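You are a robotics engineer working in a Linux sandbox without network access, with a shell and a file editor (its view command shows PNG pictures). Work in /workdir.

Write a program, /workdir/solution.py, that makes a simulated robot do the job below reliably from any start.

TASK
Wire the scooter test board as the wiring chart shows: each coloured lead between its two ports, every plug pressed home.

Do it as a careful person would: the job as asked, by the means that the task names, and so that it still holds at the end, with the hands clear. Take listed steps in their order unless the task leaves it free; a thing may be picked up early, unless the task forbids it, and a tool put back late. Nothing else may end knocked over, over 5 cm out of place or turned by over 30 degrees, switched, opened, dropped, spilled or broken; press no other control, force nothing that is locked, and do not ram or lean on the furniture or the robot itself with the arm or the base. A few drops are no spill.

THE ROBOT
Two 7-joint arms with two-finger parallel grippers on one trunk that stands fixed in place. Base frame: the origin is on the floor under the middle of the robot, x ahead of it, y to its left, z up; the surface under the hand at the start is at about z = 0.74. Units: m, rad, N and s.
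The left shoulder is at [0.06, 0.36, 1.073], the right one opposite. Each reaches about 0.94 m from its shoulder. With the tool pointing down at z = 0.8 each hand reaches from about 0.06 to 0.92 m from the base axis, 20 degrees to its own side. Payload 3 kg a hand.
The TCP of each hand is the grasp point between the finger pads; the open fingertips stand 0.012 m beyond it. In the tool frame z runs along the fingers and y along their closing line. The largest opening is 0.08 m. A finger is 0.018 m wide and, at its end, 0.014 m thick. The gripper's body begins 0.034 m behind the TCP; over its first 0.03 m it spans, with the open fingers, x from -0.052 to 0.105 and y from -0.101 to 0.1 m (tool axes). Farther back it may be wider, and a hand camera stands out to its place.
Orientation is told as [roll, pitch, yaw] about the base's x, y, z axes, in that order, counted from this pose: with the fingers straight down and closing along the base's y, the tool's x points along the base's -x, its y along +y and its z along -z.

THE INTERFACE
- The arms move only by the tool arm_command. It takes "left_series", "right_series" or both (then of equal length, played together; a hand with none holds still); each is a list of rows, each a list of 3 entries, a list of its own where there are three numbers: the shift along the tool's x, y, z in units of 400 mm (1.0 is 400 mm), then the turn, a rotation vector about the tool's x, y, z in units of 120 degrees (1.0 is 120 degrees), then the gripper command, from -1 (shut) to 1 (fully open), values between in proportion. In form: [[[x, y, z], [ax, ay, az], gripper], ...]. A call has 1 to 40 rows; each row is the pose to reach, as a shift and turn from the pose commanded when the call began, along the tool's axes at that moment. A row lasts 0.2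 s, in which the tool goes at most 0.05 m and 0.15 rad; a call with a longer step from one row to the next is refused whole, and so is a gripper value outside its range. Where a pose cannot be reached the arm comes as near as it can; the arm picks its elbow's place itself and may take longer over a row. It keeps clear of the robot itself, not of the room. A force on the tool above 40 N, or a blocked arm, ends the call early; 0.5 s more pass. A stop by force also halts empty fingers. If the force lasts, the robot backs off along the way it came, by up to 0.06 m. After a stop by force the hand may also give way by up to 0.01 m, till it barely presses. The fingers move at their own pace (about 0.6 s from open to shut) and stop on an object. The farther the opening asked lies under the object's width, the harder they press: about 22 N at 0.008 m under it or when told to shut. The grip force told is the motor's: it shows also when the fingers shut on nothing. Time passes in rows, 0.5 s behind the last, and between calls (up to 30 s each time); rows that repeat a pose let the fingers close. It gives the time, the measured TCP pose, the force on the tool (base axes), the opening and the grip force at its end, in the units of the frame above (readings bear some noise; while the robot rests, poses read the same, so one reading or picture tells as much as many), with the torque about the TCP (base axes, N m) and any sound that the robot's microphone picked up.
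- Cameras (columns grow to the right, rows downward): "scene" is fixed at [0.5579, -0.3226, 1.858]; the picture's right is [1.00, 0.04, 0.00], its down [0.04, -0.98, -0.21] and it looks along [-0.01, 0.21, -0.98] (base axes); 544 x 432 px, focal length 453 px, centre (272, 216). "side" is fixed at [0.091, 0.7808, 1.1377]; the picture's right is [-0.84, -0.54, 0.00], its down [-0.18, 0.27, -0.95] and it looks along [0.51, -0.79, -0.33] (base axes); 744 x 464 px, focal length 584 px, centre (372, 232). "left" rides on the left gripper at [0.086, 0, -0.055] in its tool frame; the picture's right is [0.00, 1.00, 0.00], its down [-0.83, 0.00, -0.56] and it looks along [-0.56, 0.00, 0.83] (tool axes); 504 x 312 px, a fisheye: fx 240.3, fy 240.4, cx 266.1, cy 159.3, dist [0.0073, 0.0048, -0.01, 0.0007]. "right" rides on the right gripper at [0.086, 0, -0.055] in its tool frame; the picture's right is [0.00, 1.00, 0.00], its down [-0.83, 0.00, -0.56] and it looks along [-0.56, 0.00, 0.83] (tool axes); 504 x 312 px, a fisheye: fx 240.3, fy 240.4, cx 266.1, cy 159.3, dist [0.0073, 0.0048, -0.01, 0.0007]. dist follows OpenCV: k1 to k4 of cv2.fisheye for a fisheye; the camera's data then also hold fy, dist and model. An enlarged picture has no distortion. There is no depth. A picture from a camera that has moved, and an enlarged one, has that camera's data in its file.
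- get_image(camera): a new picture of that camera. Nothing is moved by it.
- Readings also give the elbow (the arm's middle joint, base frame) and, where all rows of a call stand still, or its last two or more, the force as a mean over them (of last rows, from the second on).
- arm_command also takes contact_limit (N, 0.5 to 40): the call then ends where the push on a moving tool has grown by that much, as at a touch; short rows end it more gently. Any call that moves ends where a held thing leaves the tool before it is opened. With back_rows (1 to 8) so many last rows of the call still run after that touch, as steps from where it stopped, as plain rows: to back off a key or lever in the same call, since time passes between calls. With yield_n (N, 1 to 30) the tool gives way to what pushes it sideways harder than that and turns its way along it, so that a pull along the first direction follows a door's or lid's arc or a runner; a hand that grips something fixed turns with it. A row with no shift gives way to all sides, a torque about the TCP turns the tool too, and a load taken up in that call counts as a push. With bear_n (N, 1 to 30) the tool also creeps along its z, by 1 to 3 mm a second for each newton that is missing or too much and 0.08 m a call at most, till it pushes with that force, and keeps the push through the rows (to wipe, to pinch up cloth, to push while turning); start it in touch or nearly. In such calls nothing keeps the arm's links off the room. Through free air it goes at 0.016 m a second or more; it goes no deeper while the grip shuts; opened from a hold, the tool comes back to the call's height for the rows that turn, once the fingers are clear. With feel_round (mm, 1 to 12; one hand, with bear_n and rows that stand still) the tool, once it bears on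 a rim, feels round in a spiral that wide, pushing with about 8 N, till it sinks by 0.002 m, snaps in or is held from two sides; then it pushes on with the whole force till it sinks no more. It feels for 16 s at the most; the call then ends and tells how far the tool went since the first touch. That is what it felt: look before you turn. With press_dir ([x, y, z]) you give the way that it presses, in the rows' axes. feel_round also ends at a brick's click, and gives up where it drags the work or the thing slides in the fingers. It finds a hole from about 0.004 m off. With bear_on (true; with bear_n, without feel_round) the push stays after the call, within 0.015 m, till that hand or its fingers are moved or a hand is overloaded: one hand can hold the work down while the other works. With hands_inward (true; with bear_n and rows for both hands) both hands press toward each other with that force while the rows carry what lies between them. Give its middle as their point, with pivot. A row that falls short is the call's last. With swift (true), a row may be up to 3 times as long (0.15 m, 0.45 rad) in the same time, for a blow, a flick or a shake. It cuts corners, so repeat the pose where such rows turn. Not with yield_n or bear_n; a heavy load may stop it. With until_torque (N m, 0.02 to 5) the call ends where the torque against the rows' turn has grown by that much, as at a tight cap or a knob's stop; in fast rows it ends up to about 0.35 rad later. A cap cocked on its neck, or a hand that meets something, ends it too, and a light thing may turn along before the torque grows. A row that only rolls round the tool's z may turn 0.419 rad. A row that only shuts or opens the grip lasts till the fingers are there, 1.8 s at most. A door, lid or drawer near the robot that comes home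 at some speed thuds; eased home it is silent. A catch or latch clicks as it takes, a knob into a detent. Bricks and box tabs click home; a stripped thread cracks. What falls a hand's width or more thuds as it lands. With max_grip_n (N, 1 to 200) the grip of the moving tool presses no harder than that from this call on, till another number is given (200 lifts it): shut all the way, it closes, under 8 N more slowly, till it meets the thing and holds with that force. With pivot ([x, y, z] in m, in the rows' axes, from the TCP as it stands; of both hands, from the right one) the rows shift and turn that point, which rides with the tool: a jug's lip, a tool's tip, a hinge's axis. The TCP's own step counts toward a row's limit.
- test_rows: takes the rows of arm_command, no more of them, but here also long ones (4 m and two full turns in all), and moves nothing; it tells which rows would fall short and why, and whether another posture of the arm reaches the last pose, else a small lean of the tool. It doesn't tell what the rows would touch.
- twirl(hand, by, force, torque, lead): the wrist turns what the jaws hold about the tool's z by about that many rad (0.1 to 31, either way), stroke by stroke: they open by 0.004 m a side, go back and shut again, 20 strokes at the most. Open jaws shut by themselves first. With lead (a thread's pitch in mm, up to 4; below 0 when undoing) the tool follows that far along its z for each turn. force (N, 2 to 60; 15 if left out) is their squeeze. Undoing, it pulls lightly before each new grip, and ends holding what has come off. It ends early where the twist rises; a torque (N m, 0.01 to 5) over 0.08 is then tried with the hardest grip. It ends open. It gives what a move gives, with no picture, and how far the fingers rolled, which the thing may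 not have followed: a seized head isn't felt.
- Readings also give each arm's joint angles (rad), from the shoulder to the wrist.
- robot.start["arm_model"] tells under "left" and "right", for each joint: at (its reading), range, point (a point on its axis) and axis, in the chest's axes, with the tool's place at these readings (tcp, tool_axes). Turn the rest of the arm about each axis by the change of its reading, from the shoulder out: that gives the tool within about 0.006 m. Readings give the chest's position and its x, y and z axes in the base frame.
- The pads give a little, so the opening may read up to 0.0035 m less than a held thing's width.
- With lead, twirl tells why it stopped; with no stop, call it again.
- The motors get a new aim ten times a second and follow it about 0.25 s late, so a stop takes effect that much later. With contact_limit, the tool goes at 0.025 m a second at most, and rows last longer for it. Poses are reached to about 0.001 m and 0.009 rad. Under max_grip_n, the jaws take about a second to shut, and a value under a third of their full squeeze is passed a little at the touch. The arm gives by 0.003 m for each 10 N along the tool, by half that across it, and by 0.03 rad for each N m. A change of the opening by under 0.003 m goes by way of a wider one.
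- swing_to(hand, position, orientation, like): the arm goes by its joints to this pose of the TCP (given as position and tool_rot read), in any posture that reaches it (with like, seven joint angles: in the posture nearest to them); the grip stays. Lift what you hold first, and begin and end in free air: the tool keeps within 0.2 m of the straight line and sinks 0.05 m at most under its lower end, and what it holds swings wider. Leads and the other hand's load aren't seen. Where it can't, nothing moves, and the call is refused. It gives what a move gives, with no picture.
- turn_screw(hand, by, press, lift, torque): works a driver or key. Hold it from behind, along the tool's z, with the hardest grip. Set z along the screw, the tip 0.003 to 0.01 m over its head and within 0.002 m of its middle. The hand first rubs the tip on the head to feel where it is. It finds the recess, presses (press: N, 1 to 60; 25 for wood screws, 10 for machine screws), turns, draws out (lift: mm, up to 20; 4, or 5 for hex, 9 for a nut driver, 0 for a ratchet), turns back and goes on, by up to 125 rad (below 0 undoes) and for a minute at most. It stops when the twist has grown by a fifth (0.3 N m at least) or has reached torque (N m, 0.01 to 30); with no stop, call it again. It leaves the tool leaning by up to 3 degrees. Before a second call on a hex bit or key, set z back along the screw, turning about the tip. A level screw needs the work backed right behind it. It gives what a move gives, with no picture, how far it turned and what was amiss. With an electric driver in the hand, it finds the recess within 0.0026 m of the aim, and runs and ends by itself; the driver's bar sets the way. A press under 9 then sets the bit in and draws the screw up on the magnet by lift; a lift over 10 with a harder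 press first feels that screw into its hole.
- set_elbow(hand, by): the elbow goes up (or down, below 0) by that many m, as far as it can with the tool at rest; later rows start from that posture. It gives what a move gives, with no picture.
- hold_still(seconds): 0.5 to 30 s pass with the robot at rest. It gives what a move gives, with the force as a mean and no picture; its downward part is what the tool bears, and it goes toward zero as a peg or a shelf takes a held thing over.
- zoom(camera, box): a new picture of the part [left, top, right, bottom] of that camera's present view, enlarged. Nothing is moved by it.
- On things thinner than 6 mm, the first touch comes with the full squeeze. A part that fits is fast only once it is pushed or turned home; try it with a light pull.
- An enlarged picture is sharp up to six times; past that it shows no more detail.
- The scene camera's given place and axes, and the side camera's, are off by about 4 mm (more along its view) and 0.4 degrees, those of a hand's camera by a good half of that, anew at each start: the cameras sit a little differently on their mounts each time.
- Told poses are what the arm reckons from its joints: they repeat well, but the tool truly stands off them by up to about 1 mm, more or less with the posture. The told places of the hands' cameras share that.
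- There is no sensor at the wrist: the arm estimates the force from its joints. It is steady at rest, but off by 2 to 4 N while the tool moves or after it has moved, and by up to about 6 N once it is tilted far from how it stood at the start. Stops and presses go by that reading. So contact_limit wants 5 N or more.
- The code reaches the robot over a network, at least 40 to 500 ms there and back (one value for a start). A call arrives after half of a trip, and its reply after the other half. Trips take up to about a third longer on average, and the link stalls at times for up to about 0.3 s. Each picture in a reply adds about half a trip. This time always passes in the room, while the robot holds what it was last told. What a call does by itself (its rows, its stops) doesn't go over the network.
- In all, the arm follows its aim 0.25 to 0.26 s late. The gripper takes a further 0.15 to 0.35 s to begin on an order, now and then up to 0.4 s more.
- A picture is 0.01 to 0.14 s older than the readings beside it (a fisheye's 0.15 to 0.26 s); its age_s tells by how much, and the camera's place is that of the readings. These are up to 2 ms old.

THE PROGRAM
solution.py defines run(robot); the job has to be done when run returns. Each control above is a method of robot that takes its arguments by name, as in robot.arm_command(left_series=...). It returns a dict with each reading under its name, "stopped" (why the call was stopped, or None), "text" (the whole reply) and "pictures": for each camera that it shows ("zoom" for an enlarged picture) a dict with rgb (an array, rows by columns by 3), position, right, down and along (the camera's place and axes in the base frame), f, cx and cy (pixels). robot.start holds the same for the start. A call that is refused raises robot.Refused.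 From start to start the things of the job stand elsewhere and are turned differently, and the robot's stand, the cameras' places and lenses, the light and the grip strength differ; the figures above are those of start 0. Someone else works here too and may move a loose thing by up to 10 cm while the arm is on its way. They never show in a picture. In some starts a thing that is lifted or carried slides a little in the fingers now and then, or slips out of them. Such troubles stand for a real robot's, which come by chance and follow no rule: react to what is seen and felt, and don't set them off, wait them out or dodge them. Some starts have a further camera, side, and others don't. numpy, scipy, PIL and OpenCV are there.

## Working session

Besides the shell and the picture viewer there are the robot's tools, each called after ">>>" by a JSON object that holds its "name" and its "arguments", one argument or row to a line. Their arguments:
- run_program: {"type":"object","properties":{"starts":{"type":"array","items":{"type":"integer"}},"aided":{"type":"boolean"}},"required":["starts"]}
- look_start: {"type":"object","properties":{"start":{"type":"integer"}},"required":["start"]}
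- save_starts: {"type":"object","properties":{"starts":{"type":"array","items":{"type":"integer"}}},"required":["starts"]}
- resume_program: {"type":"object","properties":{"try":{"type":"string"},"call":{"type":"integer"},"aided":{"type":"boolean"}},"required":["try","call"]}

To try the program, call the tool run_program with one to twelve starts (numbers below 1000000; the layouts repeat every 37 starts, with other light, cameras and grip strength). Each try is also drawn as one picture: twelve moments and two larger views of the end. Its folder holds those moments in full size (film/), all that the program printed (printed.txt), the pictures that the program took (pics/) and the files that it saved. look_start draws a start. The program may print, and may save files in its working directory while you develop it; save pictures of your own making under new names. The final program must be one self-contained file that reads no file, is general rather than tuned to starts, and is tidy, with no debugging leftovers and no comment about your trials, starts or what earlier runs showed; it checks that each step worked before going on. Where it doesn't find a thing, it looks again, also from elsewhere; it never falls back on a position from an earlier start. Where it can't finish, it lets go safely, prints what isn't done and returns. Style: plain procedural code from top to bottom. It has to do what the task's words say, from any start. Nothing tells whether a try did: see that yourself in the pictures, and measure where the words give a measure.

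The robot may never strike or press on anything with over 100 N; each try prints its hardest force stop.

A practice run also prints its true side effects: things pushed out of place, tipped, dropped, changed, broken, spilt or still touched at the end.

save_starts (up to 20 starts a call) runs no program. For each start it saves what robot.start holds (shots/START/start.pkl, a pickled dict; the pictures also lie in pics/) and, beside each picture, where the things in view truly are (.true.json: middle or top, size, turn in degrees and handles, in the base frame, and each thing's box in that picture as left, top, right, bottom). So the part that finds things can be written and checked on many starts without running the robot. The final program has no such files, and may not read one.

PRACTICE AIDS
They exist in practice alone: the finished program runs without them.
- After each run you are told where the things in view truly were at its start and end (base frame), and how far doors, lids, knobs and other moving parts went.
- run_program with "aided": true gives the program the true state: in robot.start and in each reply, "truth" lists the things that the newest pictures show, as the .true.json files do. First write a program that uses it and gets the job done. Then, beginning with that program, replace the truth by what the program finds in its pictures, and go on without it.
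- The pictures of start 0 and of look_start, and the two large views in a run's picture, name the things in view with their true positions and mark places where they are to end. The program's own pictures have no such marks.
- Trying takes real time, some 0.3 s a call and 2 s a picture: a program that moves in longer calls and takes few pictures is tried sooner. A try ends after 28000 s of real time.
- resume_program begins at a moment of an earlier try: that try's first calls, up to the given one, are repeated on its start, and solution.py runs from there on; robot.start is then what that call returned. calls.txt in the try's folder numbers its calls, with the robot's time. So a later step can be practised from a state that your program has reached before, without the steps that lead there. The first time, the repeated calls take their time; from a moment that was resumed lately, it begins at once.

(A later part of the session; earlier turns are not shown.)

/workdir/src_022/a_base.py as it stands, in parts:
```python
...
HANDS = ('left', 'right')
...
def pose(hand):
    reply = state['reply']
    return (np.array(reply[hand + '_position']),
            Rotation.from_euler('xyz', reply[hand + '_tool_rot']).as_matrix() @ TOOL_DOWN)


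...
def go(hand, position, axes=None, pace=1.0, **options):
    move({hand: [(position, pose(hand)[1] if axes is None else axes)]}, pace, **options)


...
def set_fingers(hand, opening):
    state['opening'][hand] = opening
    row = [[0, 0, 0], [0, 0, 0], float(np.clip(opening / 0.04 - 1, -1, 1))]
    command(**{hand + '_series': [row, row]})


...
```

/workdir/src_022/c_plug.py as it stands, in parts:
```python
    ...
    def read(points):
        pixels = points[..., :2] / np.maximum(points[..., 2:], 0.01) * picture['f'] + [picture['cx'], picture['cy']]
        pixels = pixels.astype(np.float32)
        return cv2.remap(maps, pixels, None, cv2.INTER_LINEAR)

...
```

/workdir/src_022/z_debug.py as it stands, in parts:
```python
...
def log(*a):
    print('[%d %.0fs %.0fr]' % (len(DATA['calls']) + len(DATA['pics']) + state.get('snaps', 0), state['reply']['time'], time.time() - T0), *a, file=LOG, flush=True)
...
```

View /workdir/v/a.png

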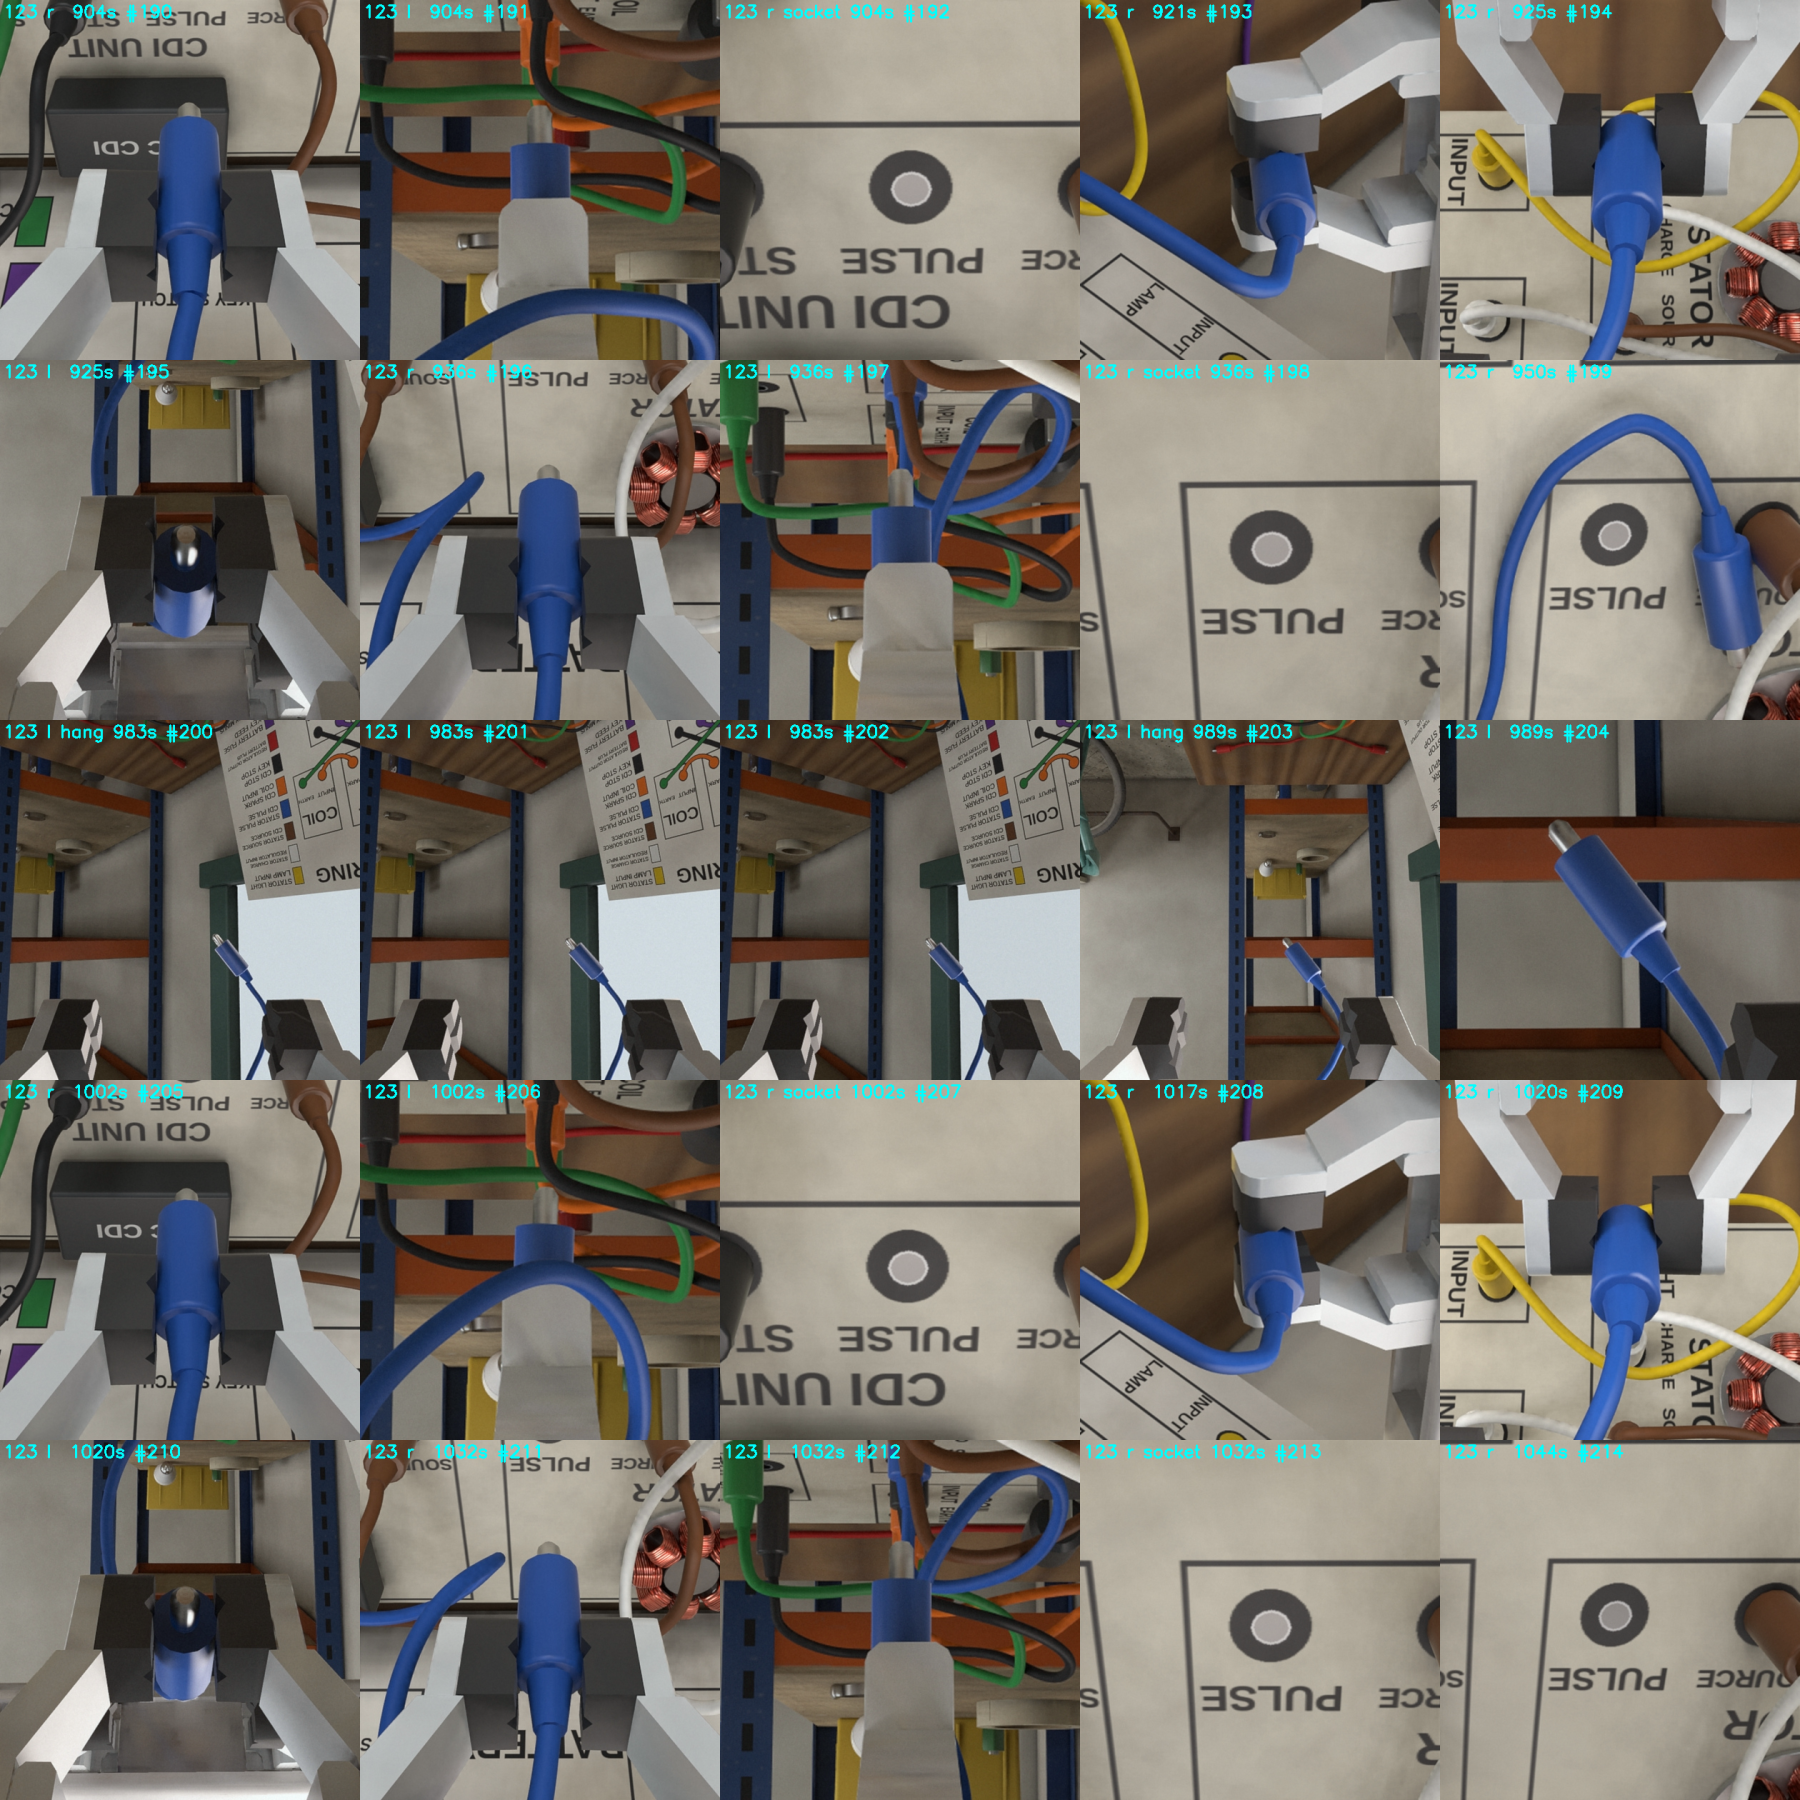

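```bash
cd /workdir; python3 - <<'EOF'
import cv2,numpy as np
ims=[]
for n in (605,656,712,772,813,824):
    im=cv2.imread(f'runs/023_start123/pics/{n}_side.png'); ims.append(cv2.resize(im[100:400,220:620],None,fx=1.6,fy=1.6,interpolation=cv2.INTER_CUBIC))
cv2.imwrite('v/a.png',np.vstack([np.hstack(ims[:3]),np.hstack(ims[3:])]))
EOF
grep -n "" runs/023_start123/calls.txt | sed -n '645,657p' | cut -c1-200
```

```text
645:645 1027.4 s arm_command
646:646 1031.8 s arm_command
647:647 1031.8 s zoom
648:648 1032.0 s zoom
649:649 1032.8 s zoom
650:650 1034.4 s arm_command
651:651 1038.5 s arm_command
652:652 1040.6 s arm_command
653:653 1042.7 s arm_command
654:654 1044.4 s arm_command
655:655 1044.5 s zoom
656:656 1045.0 s get_image
657:657 1046.0 s arm_command
```

View /workdir/v/a.png

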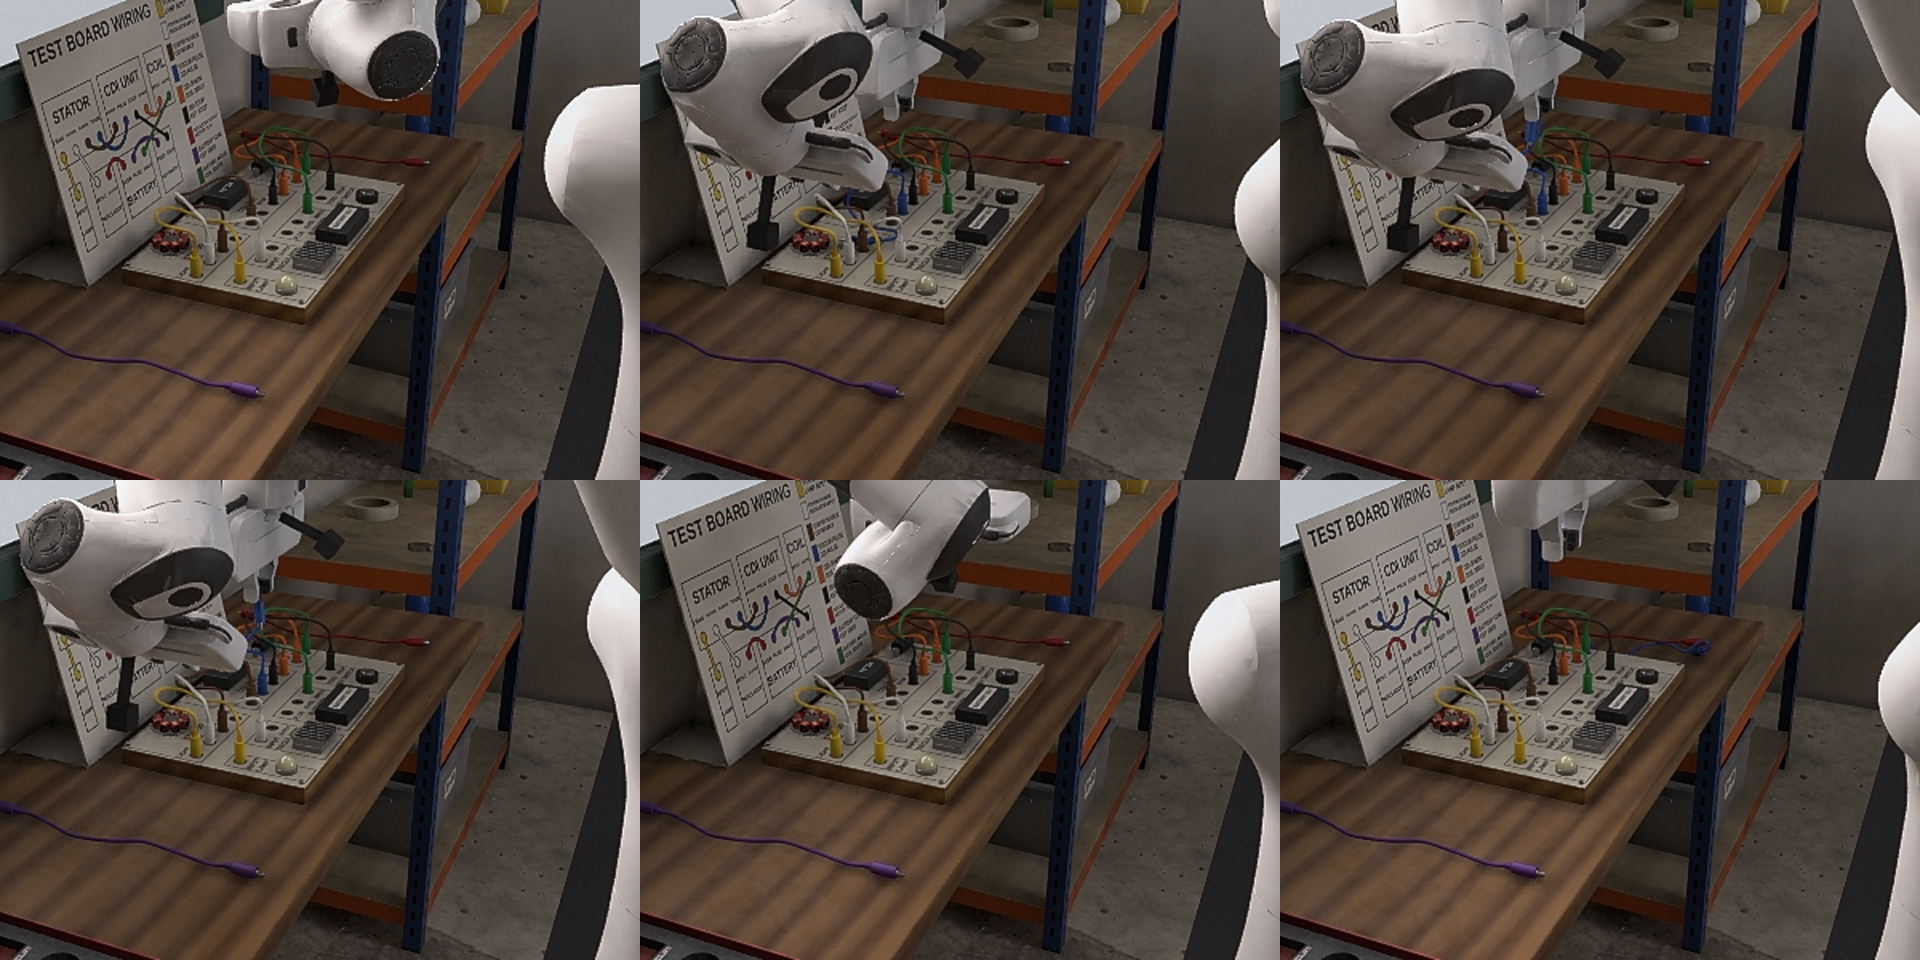

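```bash
cd /workdir; cat > hs3.py <<'EOF'
import sys,glob,re,numpy as np
rows=[]
for r in sys.argv[1:]:
  for f in sorted(glob.glob(f'runs/{r}_*/log.txt')):
    H={}
    for l in open(f):
        if ']' not in l: continue
        x=l[l.index(']')+2:]
        if x.startswith('step'): c=x.split()[1]; H.setdefault(c,[])
        elif x.startswith('grasp') :
            m=re.search(r'None \((\S+), np.float64\((\S+)\)\) (\S+)',x); pos=np.array(re.search(r'\[(.*?)\]',x).group(1).split(),float)
            H[c].append(f'pinch({x.split()[2][0]} x={pos[0]:.2f} L={float(m.group(1)):.3f} tw={m.group(2)} op={float(m.group(3)):.3f})' if m else 'plug')
        elif x.startswith('drag'): H[c].append('drag')
        elif x.startswith('hanging'):
            v=np.array(re.sub(r'[\[\]]',' ',x.split('hanging')[1]).split(),float); H[c].append('%.0f'%np.degrees(np.arccos(min(1,-v[5]))))
        elif x.startswith('MISHAP'): H[c].append('!')
    for c,h in H.items(): rows.append((f[5:17],c,h))
T=[float(x) for _,_,h in rows if h and h[0]=='plug' for x in h[1:] if x.isdigit()]
print('plain',len(T),np.percentile(T,[50,90,99,100]))
for f,c,h in rows:
    if h and h[0]!='plug' or any(x.isdigit() and int(x)>14 for x in h): print(f,c,' '.join(h)[:170])
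EOF
python3 hs3.py 015 021 023
```

```text
plain 339 [ 4. 14. 15. 31.]
015_start44/ orange pinch(l x=-0.02 L=0.255 tw=90.0 op=0.013) drag plug 4
015_start44/ blue pinch(r x=-0.04 L=0.255 tw=90.0 op=0.023) drag pinch(r x=-0.05 L=0.231 tw=90.0 op=0.013) drag plug 3
015_start44/ black pinch(l x=-0.04 L=0.261 tw=90.0 op=0.013) drag plug 4
015_start44/ green pinch(r x=-0.01 L=0.237 tw=90.0 op=0.013) ! pinch(r x=-0.03 L=0.261 tw=90.0 op=0.013) ! pinch(r x=0.02 L=0.213 tw=90.0 op=0.033) drag plug 5 15
015_start46/ blue pinch(r x=0.00 L=0.195 tw=90.0 op=0.013) drag plug 5 1
015_start48/ brown pinch(l x=-0.06 L=0.261 tw=90.0 op=0.013) drag plug 1
015_start48/ green pinch(r x=0.02 L=0.219 tw=90.0 op=0.033) drag pinch(r x=0.02 L=0.219 tw=90.0 op=0.023) drag pinch(r x=0.02 L=0.225 tw=90.0 op=0.013) drag pinch(r x=0.02 L=0.225 tw=90.0 o
015_start48/ red pinch(r x=-0.01 L=0.216 tw=-90.0 op=0.013) ! pinch(r x=0.00 L=0.255 tw=-90.0 op=0.033) ! pinch(r x=-0.01 L=0.216 tw=90.0 op=0.013) ! pinch(r x=0.00 L=0.255 tw=-90.0 op=0.
015_start50/ blue plug 5 15
015_start50/ yellow pinch(l x=-0.04 L=0.237 tw=90.0 op=0.013) drag plug 2
015_start51/ green plug 5 15
015_start52/ blue pinch(r x=-0.02 L=0.231 tw=90.0 op=0.023) drag plug 0
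015_start54/ yellow plug 6 12 ! ! ! ! 31
015_start60/ blue pinch(r x=-0.02 L=0.219 tw=90.0 op=0.023) drag plug 4
015_start60/ green plug 4 15
015_start61/ green pinch(r x=-0.06 L=0.255 tw=90.0 op=0.013) ! pinch(r x=-0.03 L=0.231 tw=90.0 op=0.023) drag plug 6 12
015_start61/ red pinch(r x=0.00 L=0.207 tw=90.0 op=0.013) drag plug 3
015_start64/ green plug 6 17
015_start74/ orange pinch(l x=-0.02 L=0.243 tw=90.0 op=0.013) drag plug 3
015_start74/ blue pinch(r x=-0.02 L=0.231 tw=90.0 op=0.013) drag plug 4
015_start93/ brown pinch(l x=-0.01 L=0.270 tw=90.0 op=0.013) 3 10
015_start93/ blue pinch(r x=0.00 L=0.201 tw=90.0 op=0.013) drag pinch(r x=-0.05 L=0.249 tw=90.0 op=0.023) drag plug 1
015_start93/ yellow pinch(l x=0.01 L=0.237 tw=90.0 op=0.013) drag plug 4 8
015_start93/ black pinch(l x=-0.04 L=0.243 tw=90.0 op=0.013) drag plug 4
015_start93/ green plug 4 15
021_start41/ blue pinch(r x=0.01 L=0.207 tw=-90.0 op=0.033) drag plug 4 ! 8 ! ! plug ! plug ! pinch(l x=0.00 L=0.222 tw=-90.0 op=0.013) ! pinch(l x=-0.00 L=0.198 tw=-90.0 op=0.013) ! pinch
021_start43/ green plug 6 15
021_start45/ blue pinch(r x=0.11 L=0.270 tw=-90.0 op=0.013) 2 9
021_start45/ green plug 5 15
021_start47/ blue pinch(r x=0.11 L=0.240 tw=-90.0 op=0.013) 2 29
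021_start47/ green plug 7 15
021_start48/ brown pinch(l x=-0.06 L=0.261 tw=90.0 op=0.013) drag plug 1
021_start48/ green pinch(r x=0.11 L=0.255 tw=90.0 op=0.033) drag plug 4 9
021_start55/ blue pinch(r x=-0.02 L=0.255 tw=90.0 op=0.013) drag plug 5
021_start58/ blue pinch(r x=0.01 L=0.189 tw=90.0 op=0.013) drag plug 1
021_start59/ blue pinch(r x=-0.04 L=0.261 tw=-90.0 op=0.033) drag plug 3
021_start59/ green plug 5 15
021_start72/ orange pinch(l x=-0.06 L=0.258 tw=90.0 op=0.013) 4 29 29
021_start72/ blue pinch(r x=0.02 L=0.189 tw=90.0 op=0.023) drag pinch(r x=-0.06 L=0.237 tw=90.0 op=0.023) drag plug 2
021_start72/ yellow plug 5 15
021_start72/ green plug 6 16
021_start94/ blue pinch(r x=-0.04 L=0.255 tw=90.0 op=0.033) drag plug 1
023_start111 orange pinch(l x=-0.03 L=0.261 tw=90.0 op=0.013) drag plug 4
023_start111 blue pinch(r x=0.01 L=0.201 tw=90.0 op=0.013) drag plug 4
023_start112 blue pinch(r x=-0.02 L=0.207 tw=90.0 op=0.023) drag plug 2
023_start112 green plug 4 15
023_start113 green plug 5 15
023_start115 blue pinch(r x=0.00 L=0.207 tw=-90.0 op=0.033) 3 21 31
023_start116 yellow pinch(l x=0.01 L=0.225 tw=90.0 op=0.013) drag plug 5 13
023_start118 blue pinch(r x=0.14 L=0.252 tw=-90.0 op=0.013) 3 28
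023_start118 black pinch(l x=-0.03 L=0.249 tw=90.0 op=0.013) drag plug 7
023_start118 green pinch(r x=0.02 L=0.213 tw=90.0 op=0.033) drag plug 3 5
023_start119 blue pinch(r x=0.09 L=0.246 tw=-90.0 op=0.013) 2 29
023_start120 blue pinch(r x=-0.00 L=0.195 tw=90.0 op=0.013) drag plug 5 13
023_start120 green plug 5 15
023_start123 blue pinch(r x=0.12 L=0.252 tw=-90.0 op=0.013) 3 32 ! 33 ! 40 ! 48 ! 4 ! pinch(r x=-0.07 L=0.186 tw=90.0 op=0.013) 56 ! ! 56 ! 57 4 ! 2 ! 6 ! plug ! ! ! ! ! plug 4 ! 3 ! 1 ! 3
023_start123 green plug 6 15
023_start123 red pinch(r x=-0.05 L=0.249 tw=90.0 op=0.013) drag pinch(r x=-0.08 L=0.243 tw=90.0 op=0.013) drag plug 4
023_start124 yellow pinch(l x=-0.05 L=0.243 tw=90.0 op=0.013) drag plug 4
```

```bash
cd /workdir; sed -n '594,603p' runs/023_start123/calls.txt; cp solution.py sol_023.py; cat > src/y_hook.py <<'EOF'

state = {}
def log(*a): print(*a)
def log_call(a, r):
    if r.get('heard') or r['stopped']: print('heard', r.get('heard'), r['stopped'])
def film(robot, n, hand):
    out = []
    for cam in ('right', 'left'):
        out.append(cv2.resize(robot.get_image(camera=cam)['pictures'][cam]['rgb'], (806, 500), interpolation=cv2.INTER_CUBIC))
    cv2.imwrite(f'f{n:02d}.jpg', np.hstack(out)[..., ::-1])
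def run(robot):
    state.update(robot=robot, reply=robot.start, hold={h: None for h in HANDS}, opening={'right': 0, 'left': 0.03})
    hand = 'right'
    p, axes = pose(hand)
    go('left', pose('left')[0] + [0, 0.0, -0.03])
    film(robot, 0, hand)
    set_fingers(hand, 0.022)
    film(robot, 1, hand)
    for i in range(1, 7):
        go(hand, p + Z * 0.012 * i, axes, 0.5)
        print(i, state['reply']['right_force'])
        film(robot, 1 + i, hand)
EOF
cat src/a_base.py src/y_hook.py > solution.py
```

```text
594 936.9 s zoom
595 938.6 s arm_command
596 939.4 s arm_command
597 943.4 s arm_command
598 945.6 s arm_command
599 947.8 s arm_command
600 949.7 s arm_command
601 949.7 s zoom
602 950.2 s get_image
603 951.2 s arm_command
```

>>> {"name": "resume_program", "arguments": {
  "try": "023_start123",
  "call": 598
}}

```text
start 123: the program ran to its end; ended at 958 s after 24 calls; force stops 0; side effects: none; picture: runs/024_start123/film.png
truly, at the start (base frame, m): orange patch lead middle [0.612, 0.189, 0.743]; orange plug middle [0.464, 0.192, 0.746], turned -91.0 degrees; orange plug middle [0.759, 0.187, 0.746], turned -91.0 degrees; yellow patch lead middle [0.605, 0.235, 0.743]; yellow plug middle [0.458, 0.239, 0.746], turned -92.0 degrees; yellow plug middle [0.752, 0.23, 0.746], turned -92.0 degrees; purple patch lead middle [0.607, 0.283, 0.743]; purple plug middle [0.46, 0.283, 0.746], turned -90.0 degrees; purple plug middle [0.754, 0.282, 0.746], turned -90.0 degrees; brown patch lead middle [0.614, 0.316, 0.743]; brown plug middle [0.466, 0.316, 0.746], turned -90.0 degrees; brown plug middle [0.761, 0.316, 0.746], turned -90.0 degrees; black patch lead middle [0.626, 0.374, 0.743]; black plug middle [0.479, 0.377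, 0.746], turned -91.0 degrees; black plug middle [0.773, 0.37, 0.746], turned -91.0 degrees; green patch lead middle [0.606, -0.326, 0.743]
truly, at the end (base frame, m): orange patch lead middle [0.643, -0.193, 0.815]; orange plug middle [0.602, -0.214, 0.777], turned -84.0 degrees; orange plug middle [0.602, -0.163, 0.777], turned -104.0 degrees; yellow patch lead middle [0.61, 0.089, 0.819]; yellow plug middle [0.548, 0.102, 0.777], turned -79.0 degrees; yellow plug middle [0.602, 0.111, 0.777], turned -98.0 degrees; purple patch lead middle [0.607, 0.283, 0.743]; purple plug middle [0.46, 0.283, 0.747], turned -90.0 degrees; purple plug middle [0.754, 0.282, 0.747], turned -90.0 degrees; brown patch lead middle [0.642, -0.011, 0.809]; brown plug middle [0.602, -0.052, 0.777], turned -86.0 degrees; brown plug middle [0.602, 0.037, 0.777], turned -104.0 degrees; black patch lead middle [0.613, -0.178, 0.826]; black plug middle [0.548, -0.208, 0.777], turned -87.0 degrees; black plug middle [0.602, -0.126, 0.777], turned -104.0 degrees; green patch lead middle [0.609, -0.18, 0.823]
1 [0.1, 1.1, 0.0]
2 [-0.9, 0.7, -0.6]
3 [-0.7, 1.4, -5.0]
heard pop None
4 [-0.4, 1.1, 1.4]
5 [-0.5, 1.1, -1.1]
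6 [0.0, 1.0, 0.2]
```

```bash
cd /workdir; ls runs/024_start123/ | head -30; python3 - <<'EOF'
import cv2,numpy as np,glob
fs=sorted(glob.glob('/workdir/runs/024_start123/f0*.jpg'))
print(fs)
ims=[cv2.resize(cv2.imread(f),None,fx=.6,fy=.6,interpolation=cv2.INTER_AREA) for f in fs]
cv2.imwrite('/workdir/v/a.png',np.vstack([np.hstack(ims[i:i+2]) for i in range(0,8,2)]))
EOF
```

```text
calls.txt
f00.jpg
f01.jpg
f02.jpg
f03.jpg
f04.jpg
f05.jpg
f06.jpg
f07.jpg
film
film.png
pics
printed.txt
solution.py
['/workdir/runs/024_start123/f00.jpg', '/workdir/runs/024_start123/f01.jpg', '/workdir/runs/024_start123/f02.jpg', '/workdir/runs/024_start123/f03.jpg', '/workdir/runs/024_start123/f04.jpg', '/workdir/runs/024_start123/f05.jpg', '/workdir/runs/024_start123/f06.jpg', '/workdir/runs/024_start123/f07.jpg']
```

View /workdir/v/a.png

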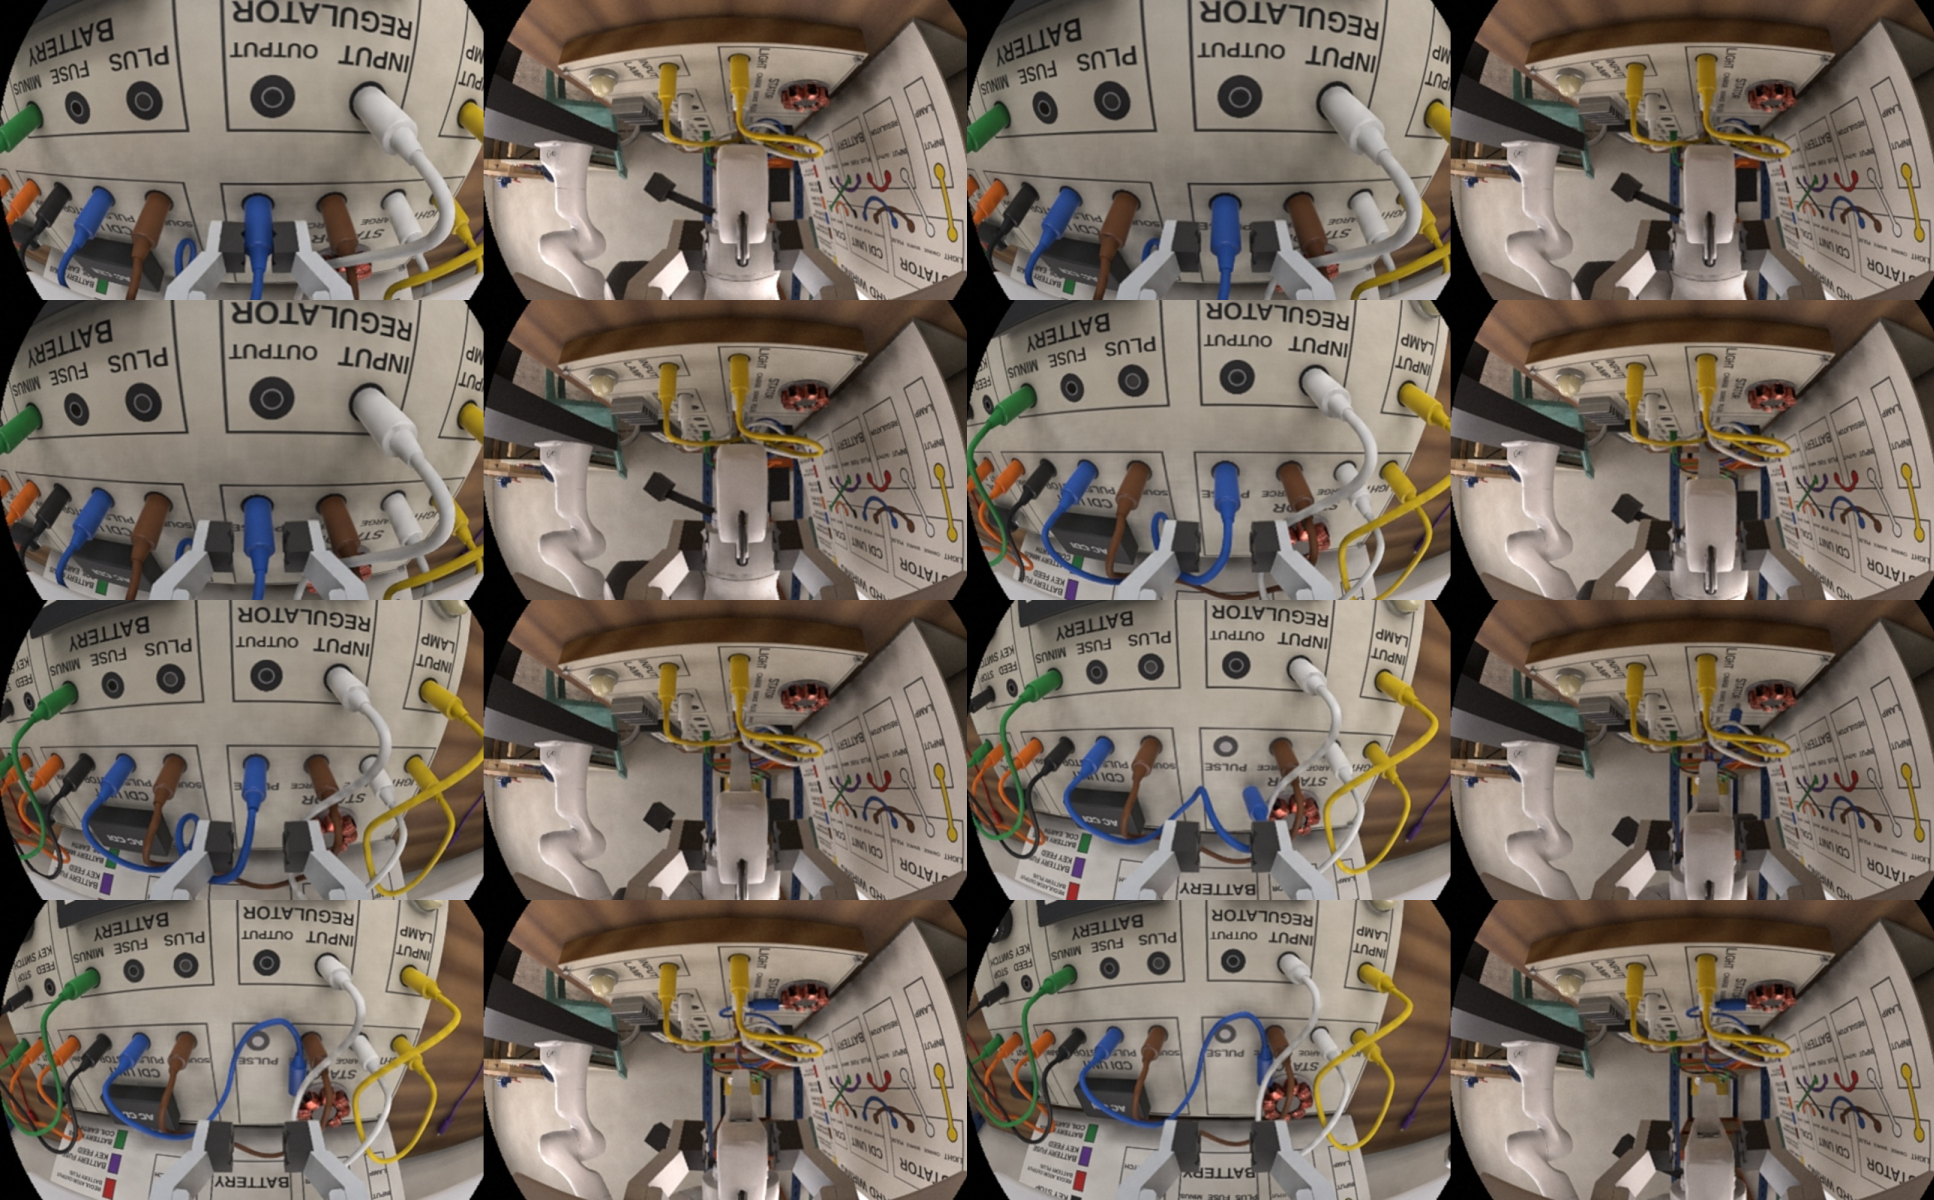

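```bash
cd /workdir; cat > src/y_hook.py <<'EOF'

state = {}
def log(*a): print(*a)
def log_call(a, r):
    if r.get('heard') or r['stopped']: print('heard', r.get('heard'), r['stopped'])
def film(robot, n, hand):
    cv2.imwrite(f'f{n:02d}.jpg', cv2.resize(robot.get_image(camera=hand)['pictures'][hand]['rgb'], (806, 500), interpolation=cv2.INTER_CUBIC)[..., ::-1])
def run(robot):
    state.update(robot=robot, reply=robot.start, hold={h: None for h in HANDS}, opening={'right': 0, 'left': 0.03})
    hand = 'right'
    p, axes = pose(hand)
    set_fingers(hand, 0.022)
    for i, (x, z, o) in enumerate(WAY):
        state['opening'][hand] = o
        go(hand, p + [x, 0, z], axes, 0.5)
        print(i, state['reply']['right_force'])
        film(robot, i, hand)
EOF
(cat src/a_base.py src/y_hook.py; echo "WAY=[(-0.008,0.012,0.022),(-0.016,0.024,0.022),(-0.024,0.036,0.022),(-0.024,0.048,0.022),(-0.024,0.07,0.022),(-0.02,0.12,0.022)]") > solution.py
```

```text
(no output)
```

>>> {"name": "resume_program", "arguments": {
  "try": "023_start123",
  "call": 598
}}

```text
start 123: the program ran to its end; ended at 956 s after 13 calls; force stops 0; side effects: none; picture: runs/025_start123/film.png
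truly, at the start (base frame, m): orange patch lead middle [0.612, 0.189, 0.743]; orange plug middle [0.464, 0.192, 0.746], turned -91.0 degrees; orange plug middle [0.759, 0.187, 0.746], turned -91.0 degrees; yellow patch lead middle [0.605, 0.235, 0.743]; yellow plug middle [0.458, 0.239, 0.746], turned -92.0 degrees; yellow plug middle [0.752, 0.23, 0.746], turned -92.0 degrees; purple patch lead middle [0.607, 0.283, 0.743]; purple plug middle [0.46, 0.283, 0.746], turned -90.0 degrees; purple plug middle [0.754, 0.282, 0.746], turned -90.0 degrees; brown patch lead middle [0.614, 0.316, 0.743]; brown plug middle [0.466, 0.316, 0.746], turned -90.0 degrees; brown plug middle [0.761, 0.316, 0.746], turned -90.0 degrees; black patch lead middle [0.626, 0.374, 0.743]; black plug middle [0.479, 0.377, 0.746], turned -91.0 degrees; black plug middle [0.773, 0.37, 0.746], turned -91.0 degrees; green patch lead middle [0.606, -0.326, 0.743]
truly, at the end (base frame, m): orange patch lead middle [0.643, -0.193, 0.815]; orange plug middle [0.602, -0.214, 0.777], turned -84.0 degrees; orange plug middle [0.602, -0.163, 0.777], turned -104.0 degrees; yellow patch lead middle [0.61, 0.089, 0.819]; yellow plug middle [0.548, 0.102, 0.777], turned -79.0 degrees; yellow plug middle [0.602, 0.111, 0.777], turned -98.0 degrees; purple patch lead middle [0.607, 0.283, 0.743]; purple plug middle [0.46, 0.283, 0.747], turned -90.0 degrees; purple plug middle [0.754, 0.282, 0.747], turned -90.0 degrees; brown patch lead middle [0.642, -0.014, 0.809]; brown plug middle [0.602, -0.052, 0.777], turned -86.0 degrees; brown plug middle [0.602, 0.037, 0.777], turned -104.0 degrees; black patch lead middle [0.613, -0.178, 0.826]; black plug middle [0.548, -0.208, 0.777], turned -87.0 degrees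; black plug middle [0.602, -0.126, 0.777], turned -104.0 degrees; green patch lead middle [0.609, -0.18, 0.823]
0 [0.5, -0.2, -0.4]
1 [-0.2, 1.0, -0.3]
2 [-0.2, 1.5, -0.3]
3 [0.0, 1.3, -0.3]
4 [0.7, 1.5, -1.8]
5 [-0.5, 1.9, -1.3]
```

```bash
cd /workdir; cat > fm.py <<'EOF'
import cv2,numpy as np,glob,sys
fs=sorted(glob.glob(f'/workdir/runs/{sys.argv[1]}_*/f0*.jpg'))
ims=[cv2.resize(cv2.imread(f),None,fx=.7,fy=.7,interpolation=cv2.INTER_AREA) for f in fs]
cv2.imwrite('/workdir/v/a.png',np.vstack([np.hstack(ims[i:i+3]) for i in range(0,6,3)]))
EOF
python3 fm.py 025
```

```text
(no output)
```

View /workdir/v/a.png

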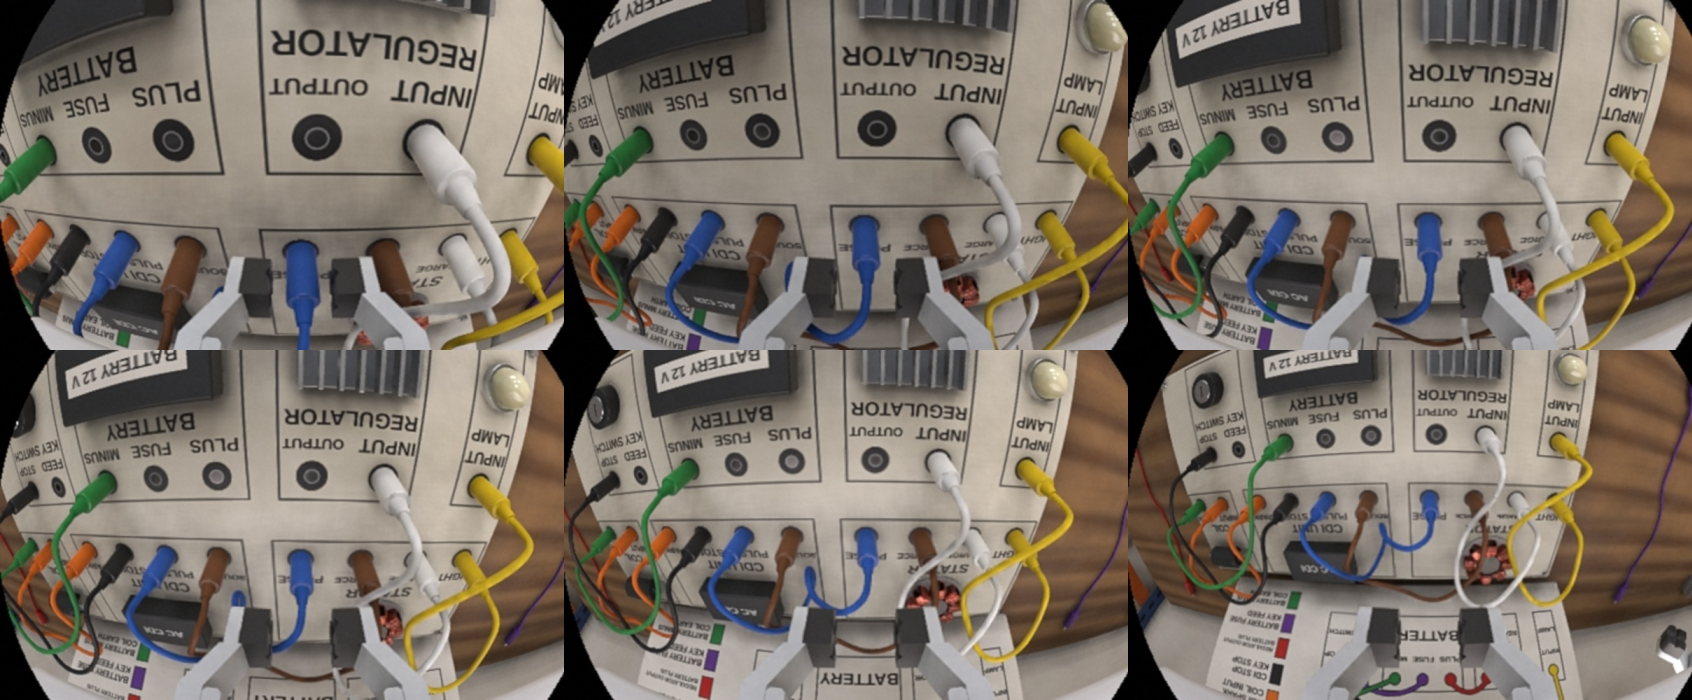

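```bash
cd /workdir; python3 - <<'EOF'
import glob,re,numpy as np
good={};bad={}
for r in ('015','021','022','023'):
  for f in sorted(glob.glob(f'runs/{r}_*/log.txt')):
    L=open(f).read().split('\n'); best=0
    for i,l in enumerate(L):
        if '] step' in l: best=0
        m=re.search(r'fit hang (\w+) (\S+)',l)
        if m: best=max(best,float(m.group(2)))
        m=re.search(r'fit hang2 (\w+) (\S+)',l)
        if m:
            res=None
            for x in L[i+1:i+30]:
                if 'in hand' in x: res=good; break
                if 'not a cross hold' in x: res=bad; break
                if 'MISHAP' in x: break
            if res is not None: res.setdefault(m.group(1),[]).append((best,float(m.group(2))))
for n,D in (('good',good),('bad',bad)):
    for c,v in D.items():
        v=np.array(v); print(n,c,len(v),np.sort(v[:,0])[:6],np.sort(v[:,1])[:6], '' if n=='good' else v.max(0))
EOF
```

```text
good orange 51 [1.   1.06 1.06 1.07 1.07 1.07] [1.17 1.19 1.19 1.2  1.22 1.24] 
good brown 58 [0.94 0.96 0.99 1.03 1.03 1.03] [1.01 1.06 1.07 1.11 1.12 1.13] 
good blue 79 [0.95 1.   1.02 1.07 1.07 1.08] [1.13 1.13 1.15 1.18 1.19 1.19] 
good yellow 75 [0.97 0.97 0.98 1.01 1.02 1.04] [1.12 1.12 1.13 1.15 1.16 1.17] 
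good white 54 [1.09 1.1  1.12 1.12 1.12 1.14] [1.13 1.17 1.18 1.19 1.22 1.23] 
good black 53 [0.75 0.84 0.86 0.87 0.9  0.94] [0.82 0.84 1.02 1.03 1.04 1.04] 
good green 100 [1.   1.03 1.03 1.04 1.04 1.04] [1.1  1.16 1.18 1.18 1.19 1.2 ] 
good red 49 [1.06 1.06 1.07 1.08 1.08 1.1 ] [1.13 1.14 1.16 1.2  1.21 1.21] 
good purple 66 [0.61 0.95 0.98 0.99 1.01 1.03] [0.63 1.08 1.11 1.12 1.13 1.15] 
bad white 3 [0.62 0.65 0.73] [0.61 0.69 0.69] [0.73 0.69]
bad black 1 [0.99] [0.93] [0.99 0.93]
bad purple 1 [0.74] [0.8] [0.74 0.8 ]
bad blue 12 [0.69 0.7  0.7  0.71 0.71 0.72] [0.64 0.64 0.65 0.65 0.65 0.66] [0.76 0.72]
```

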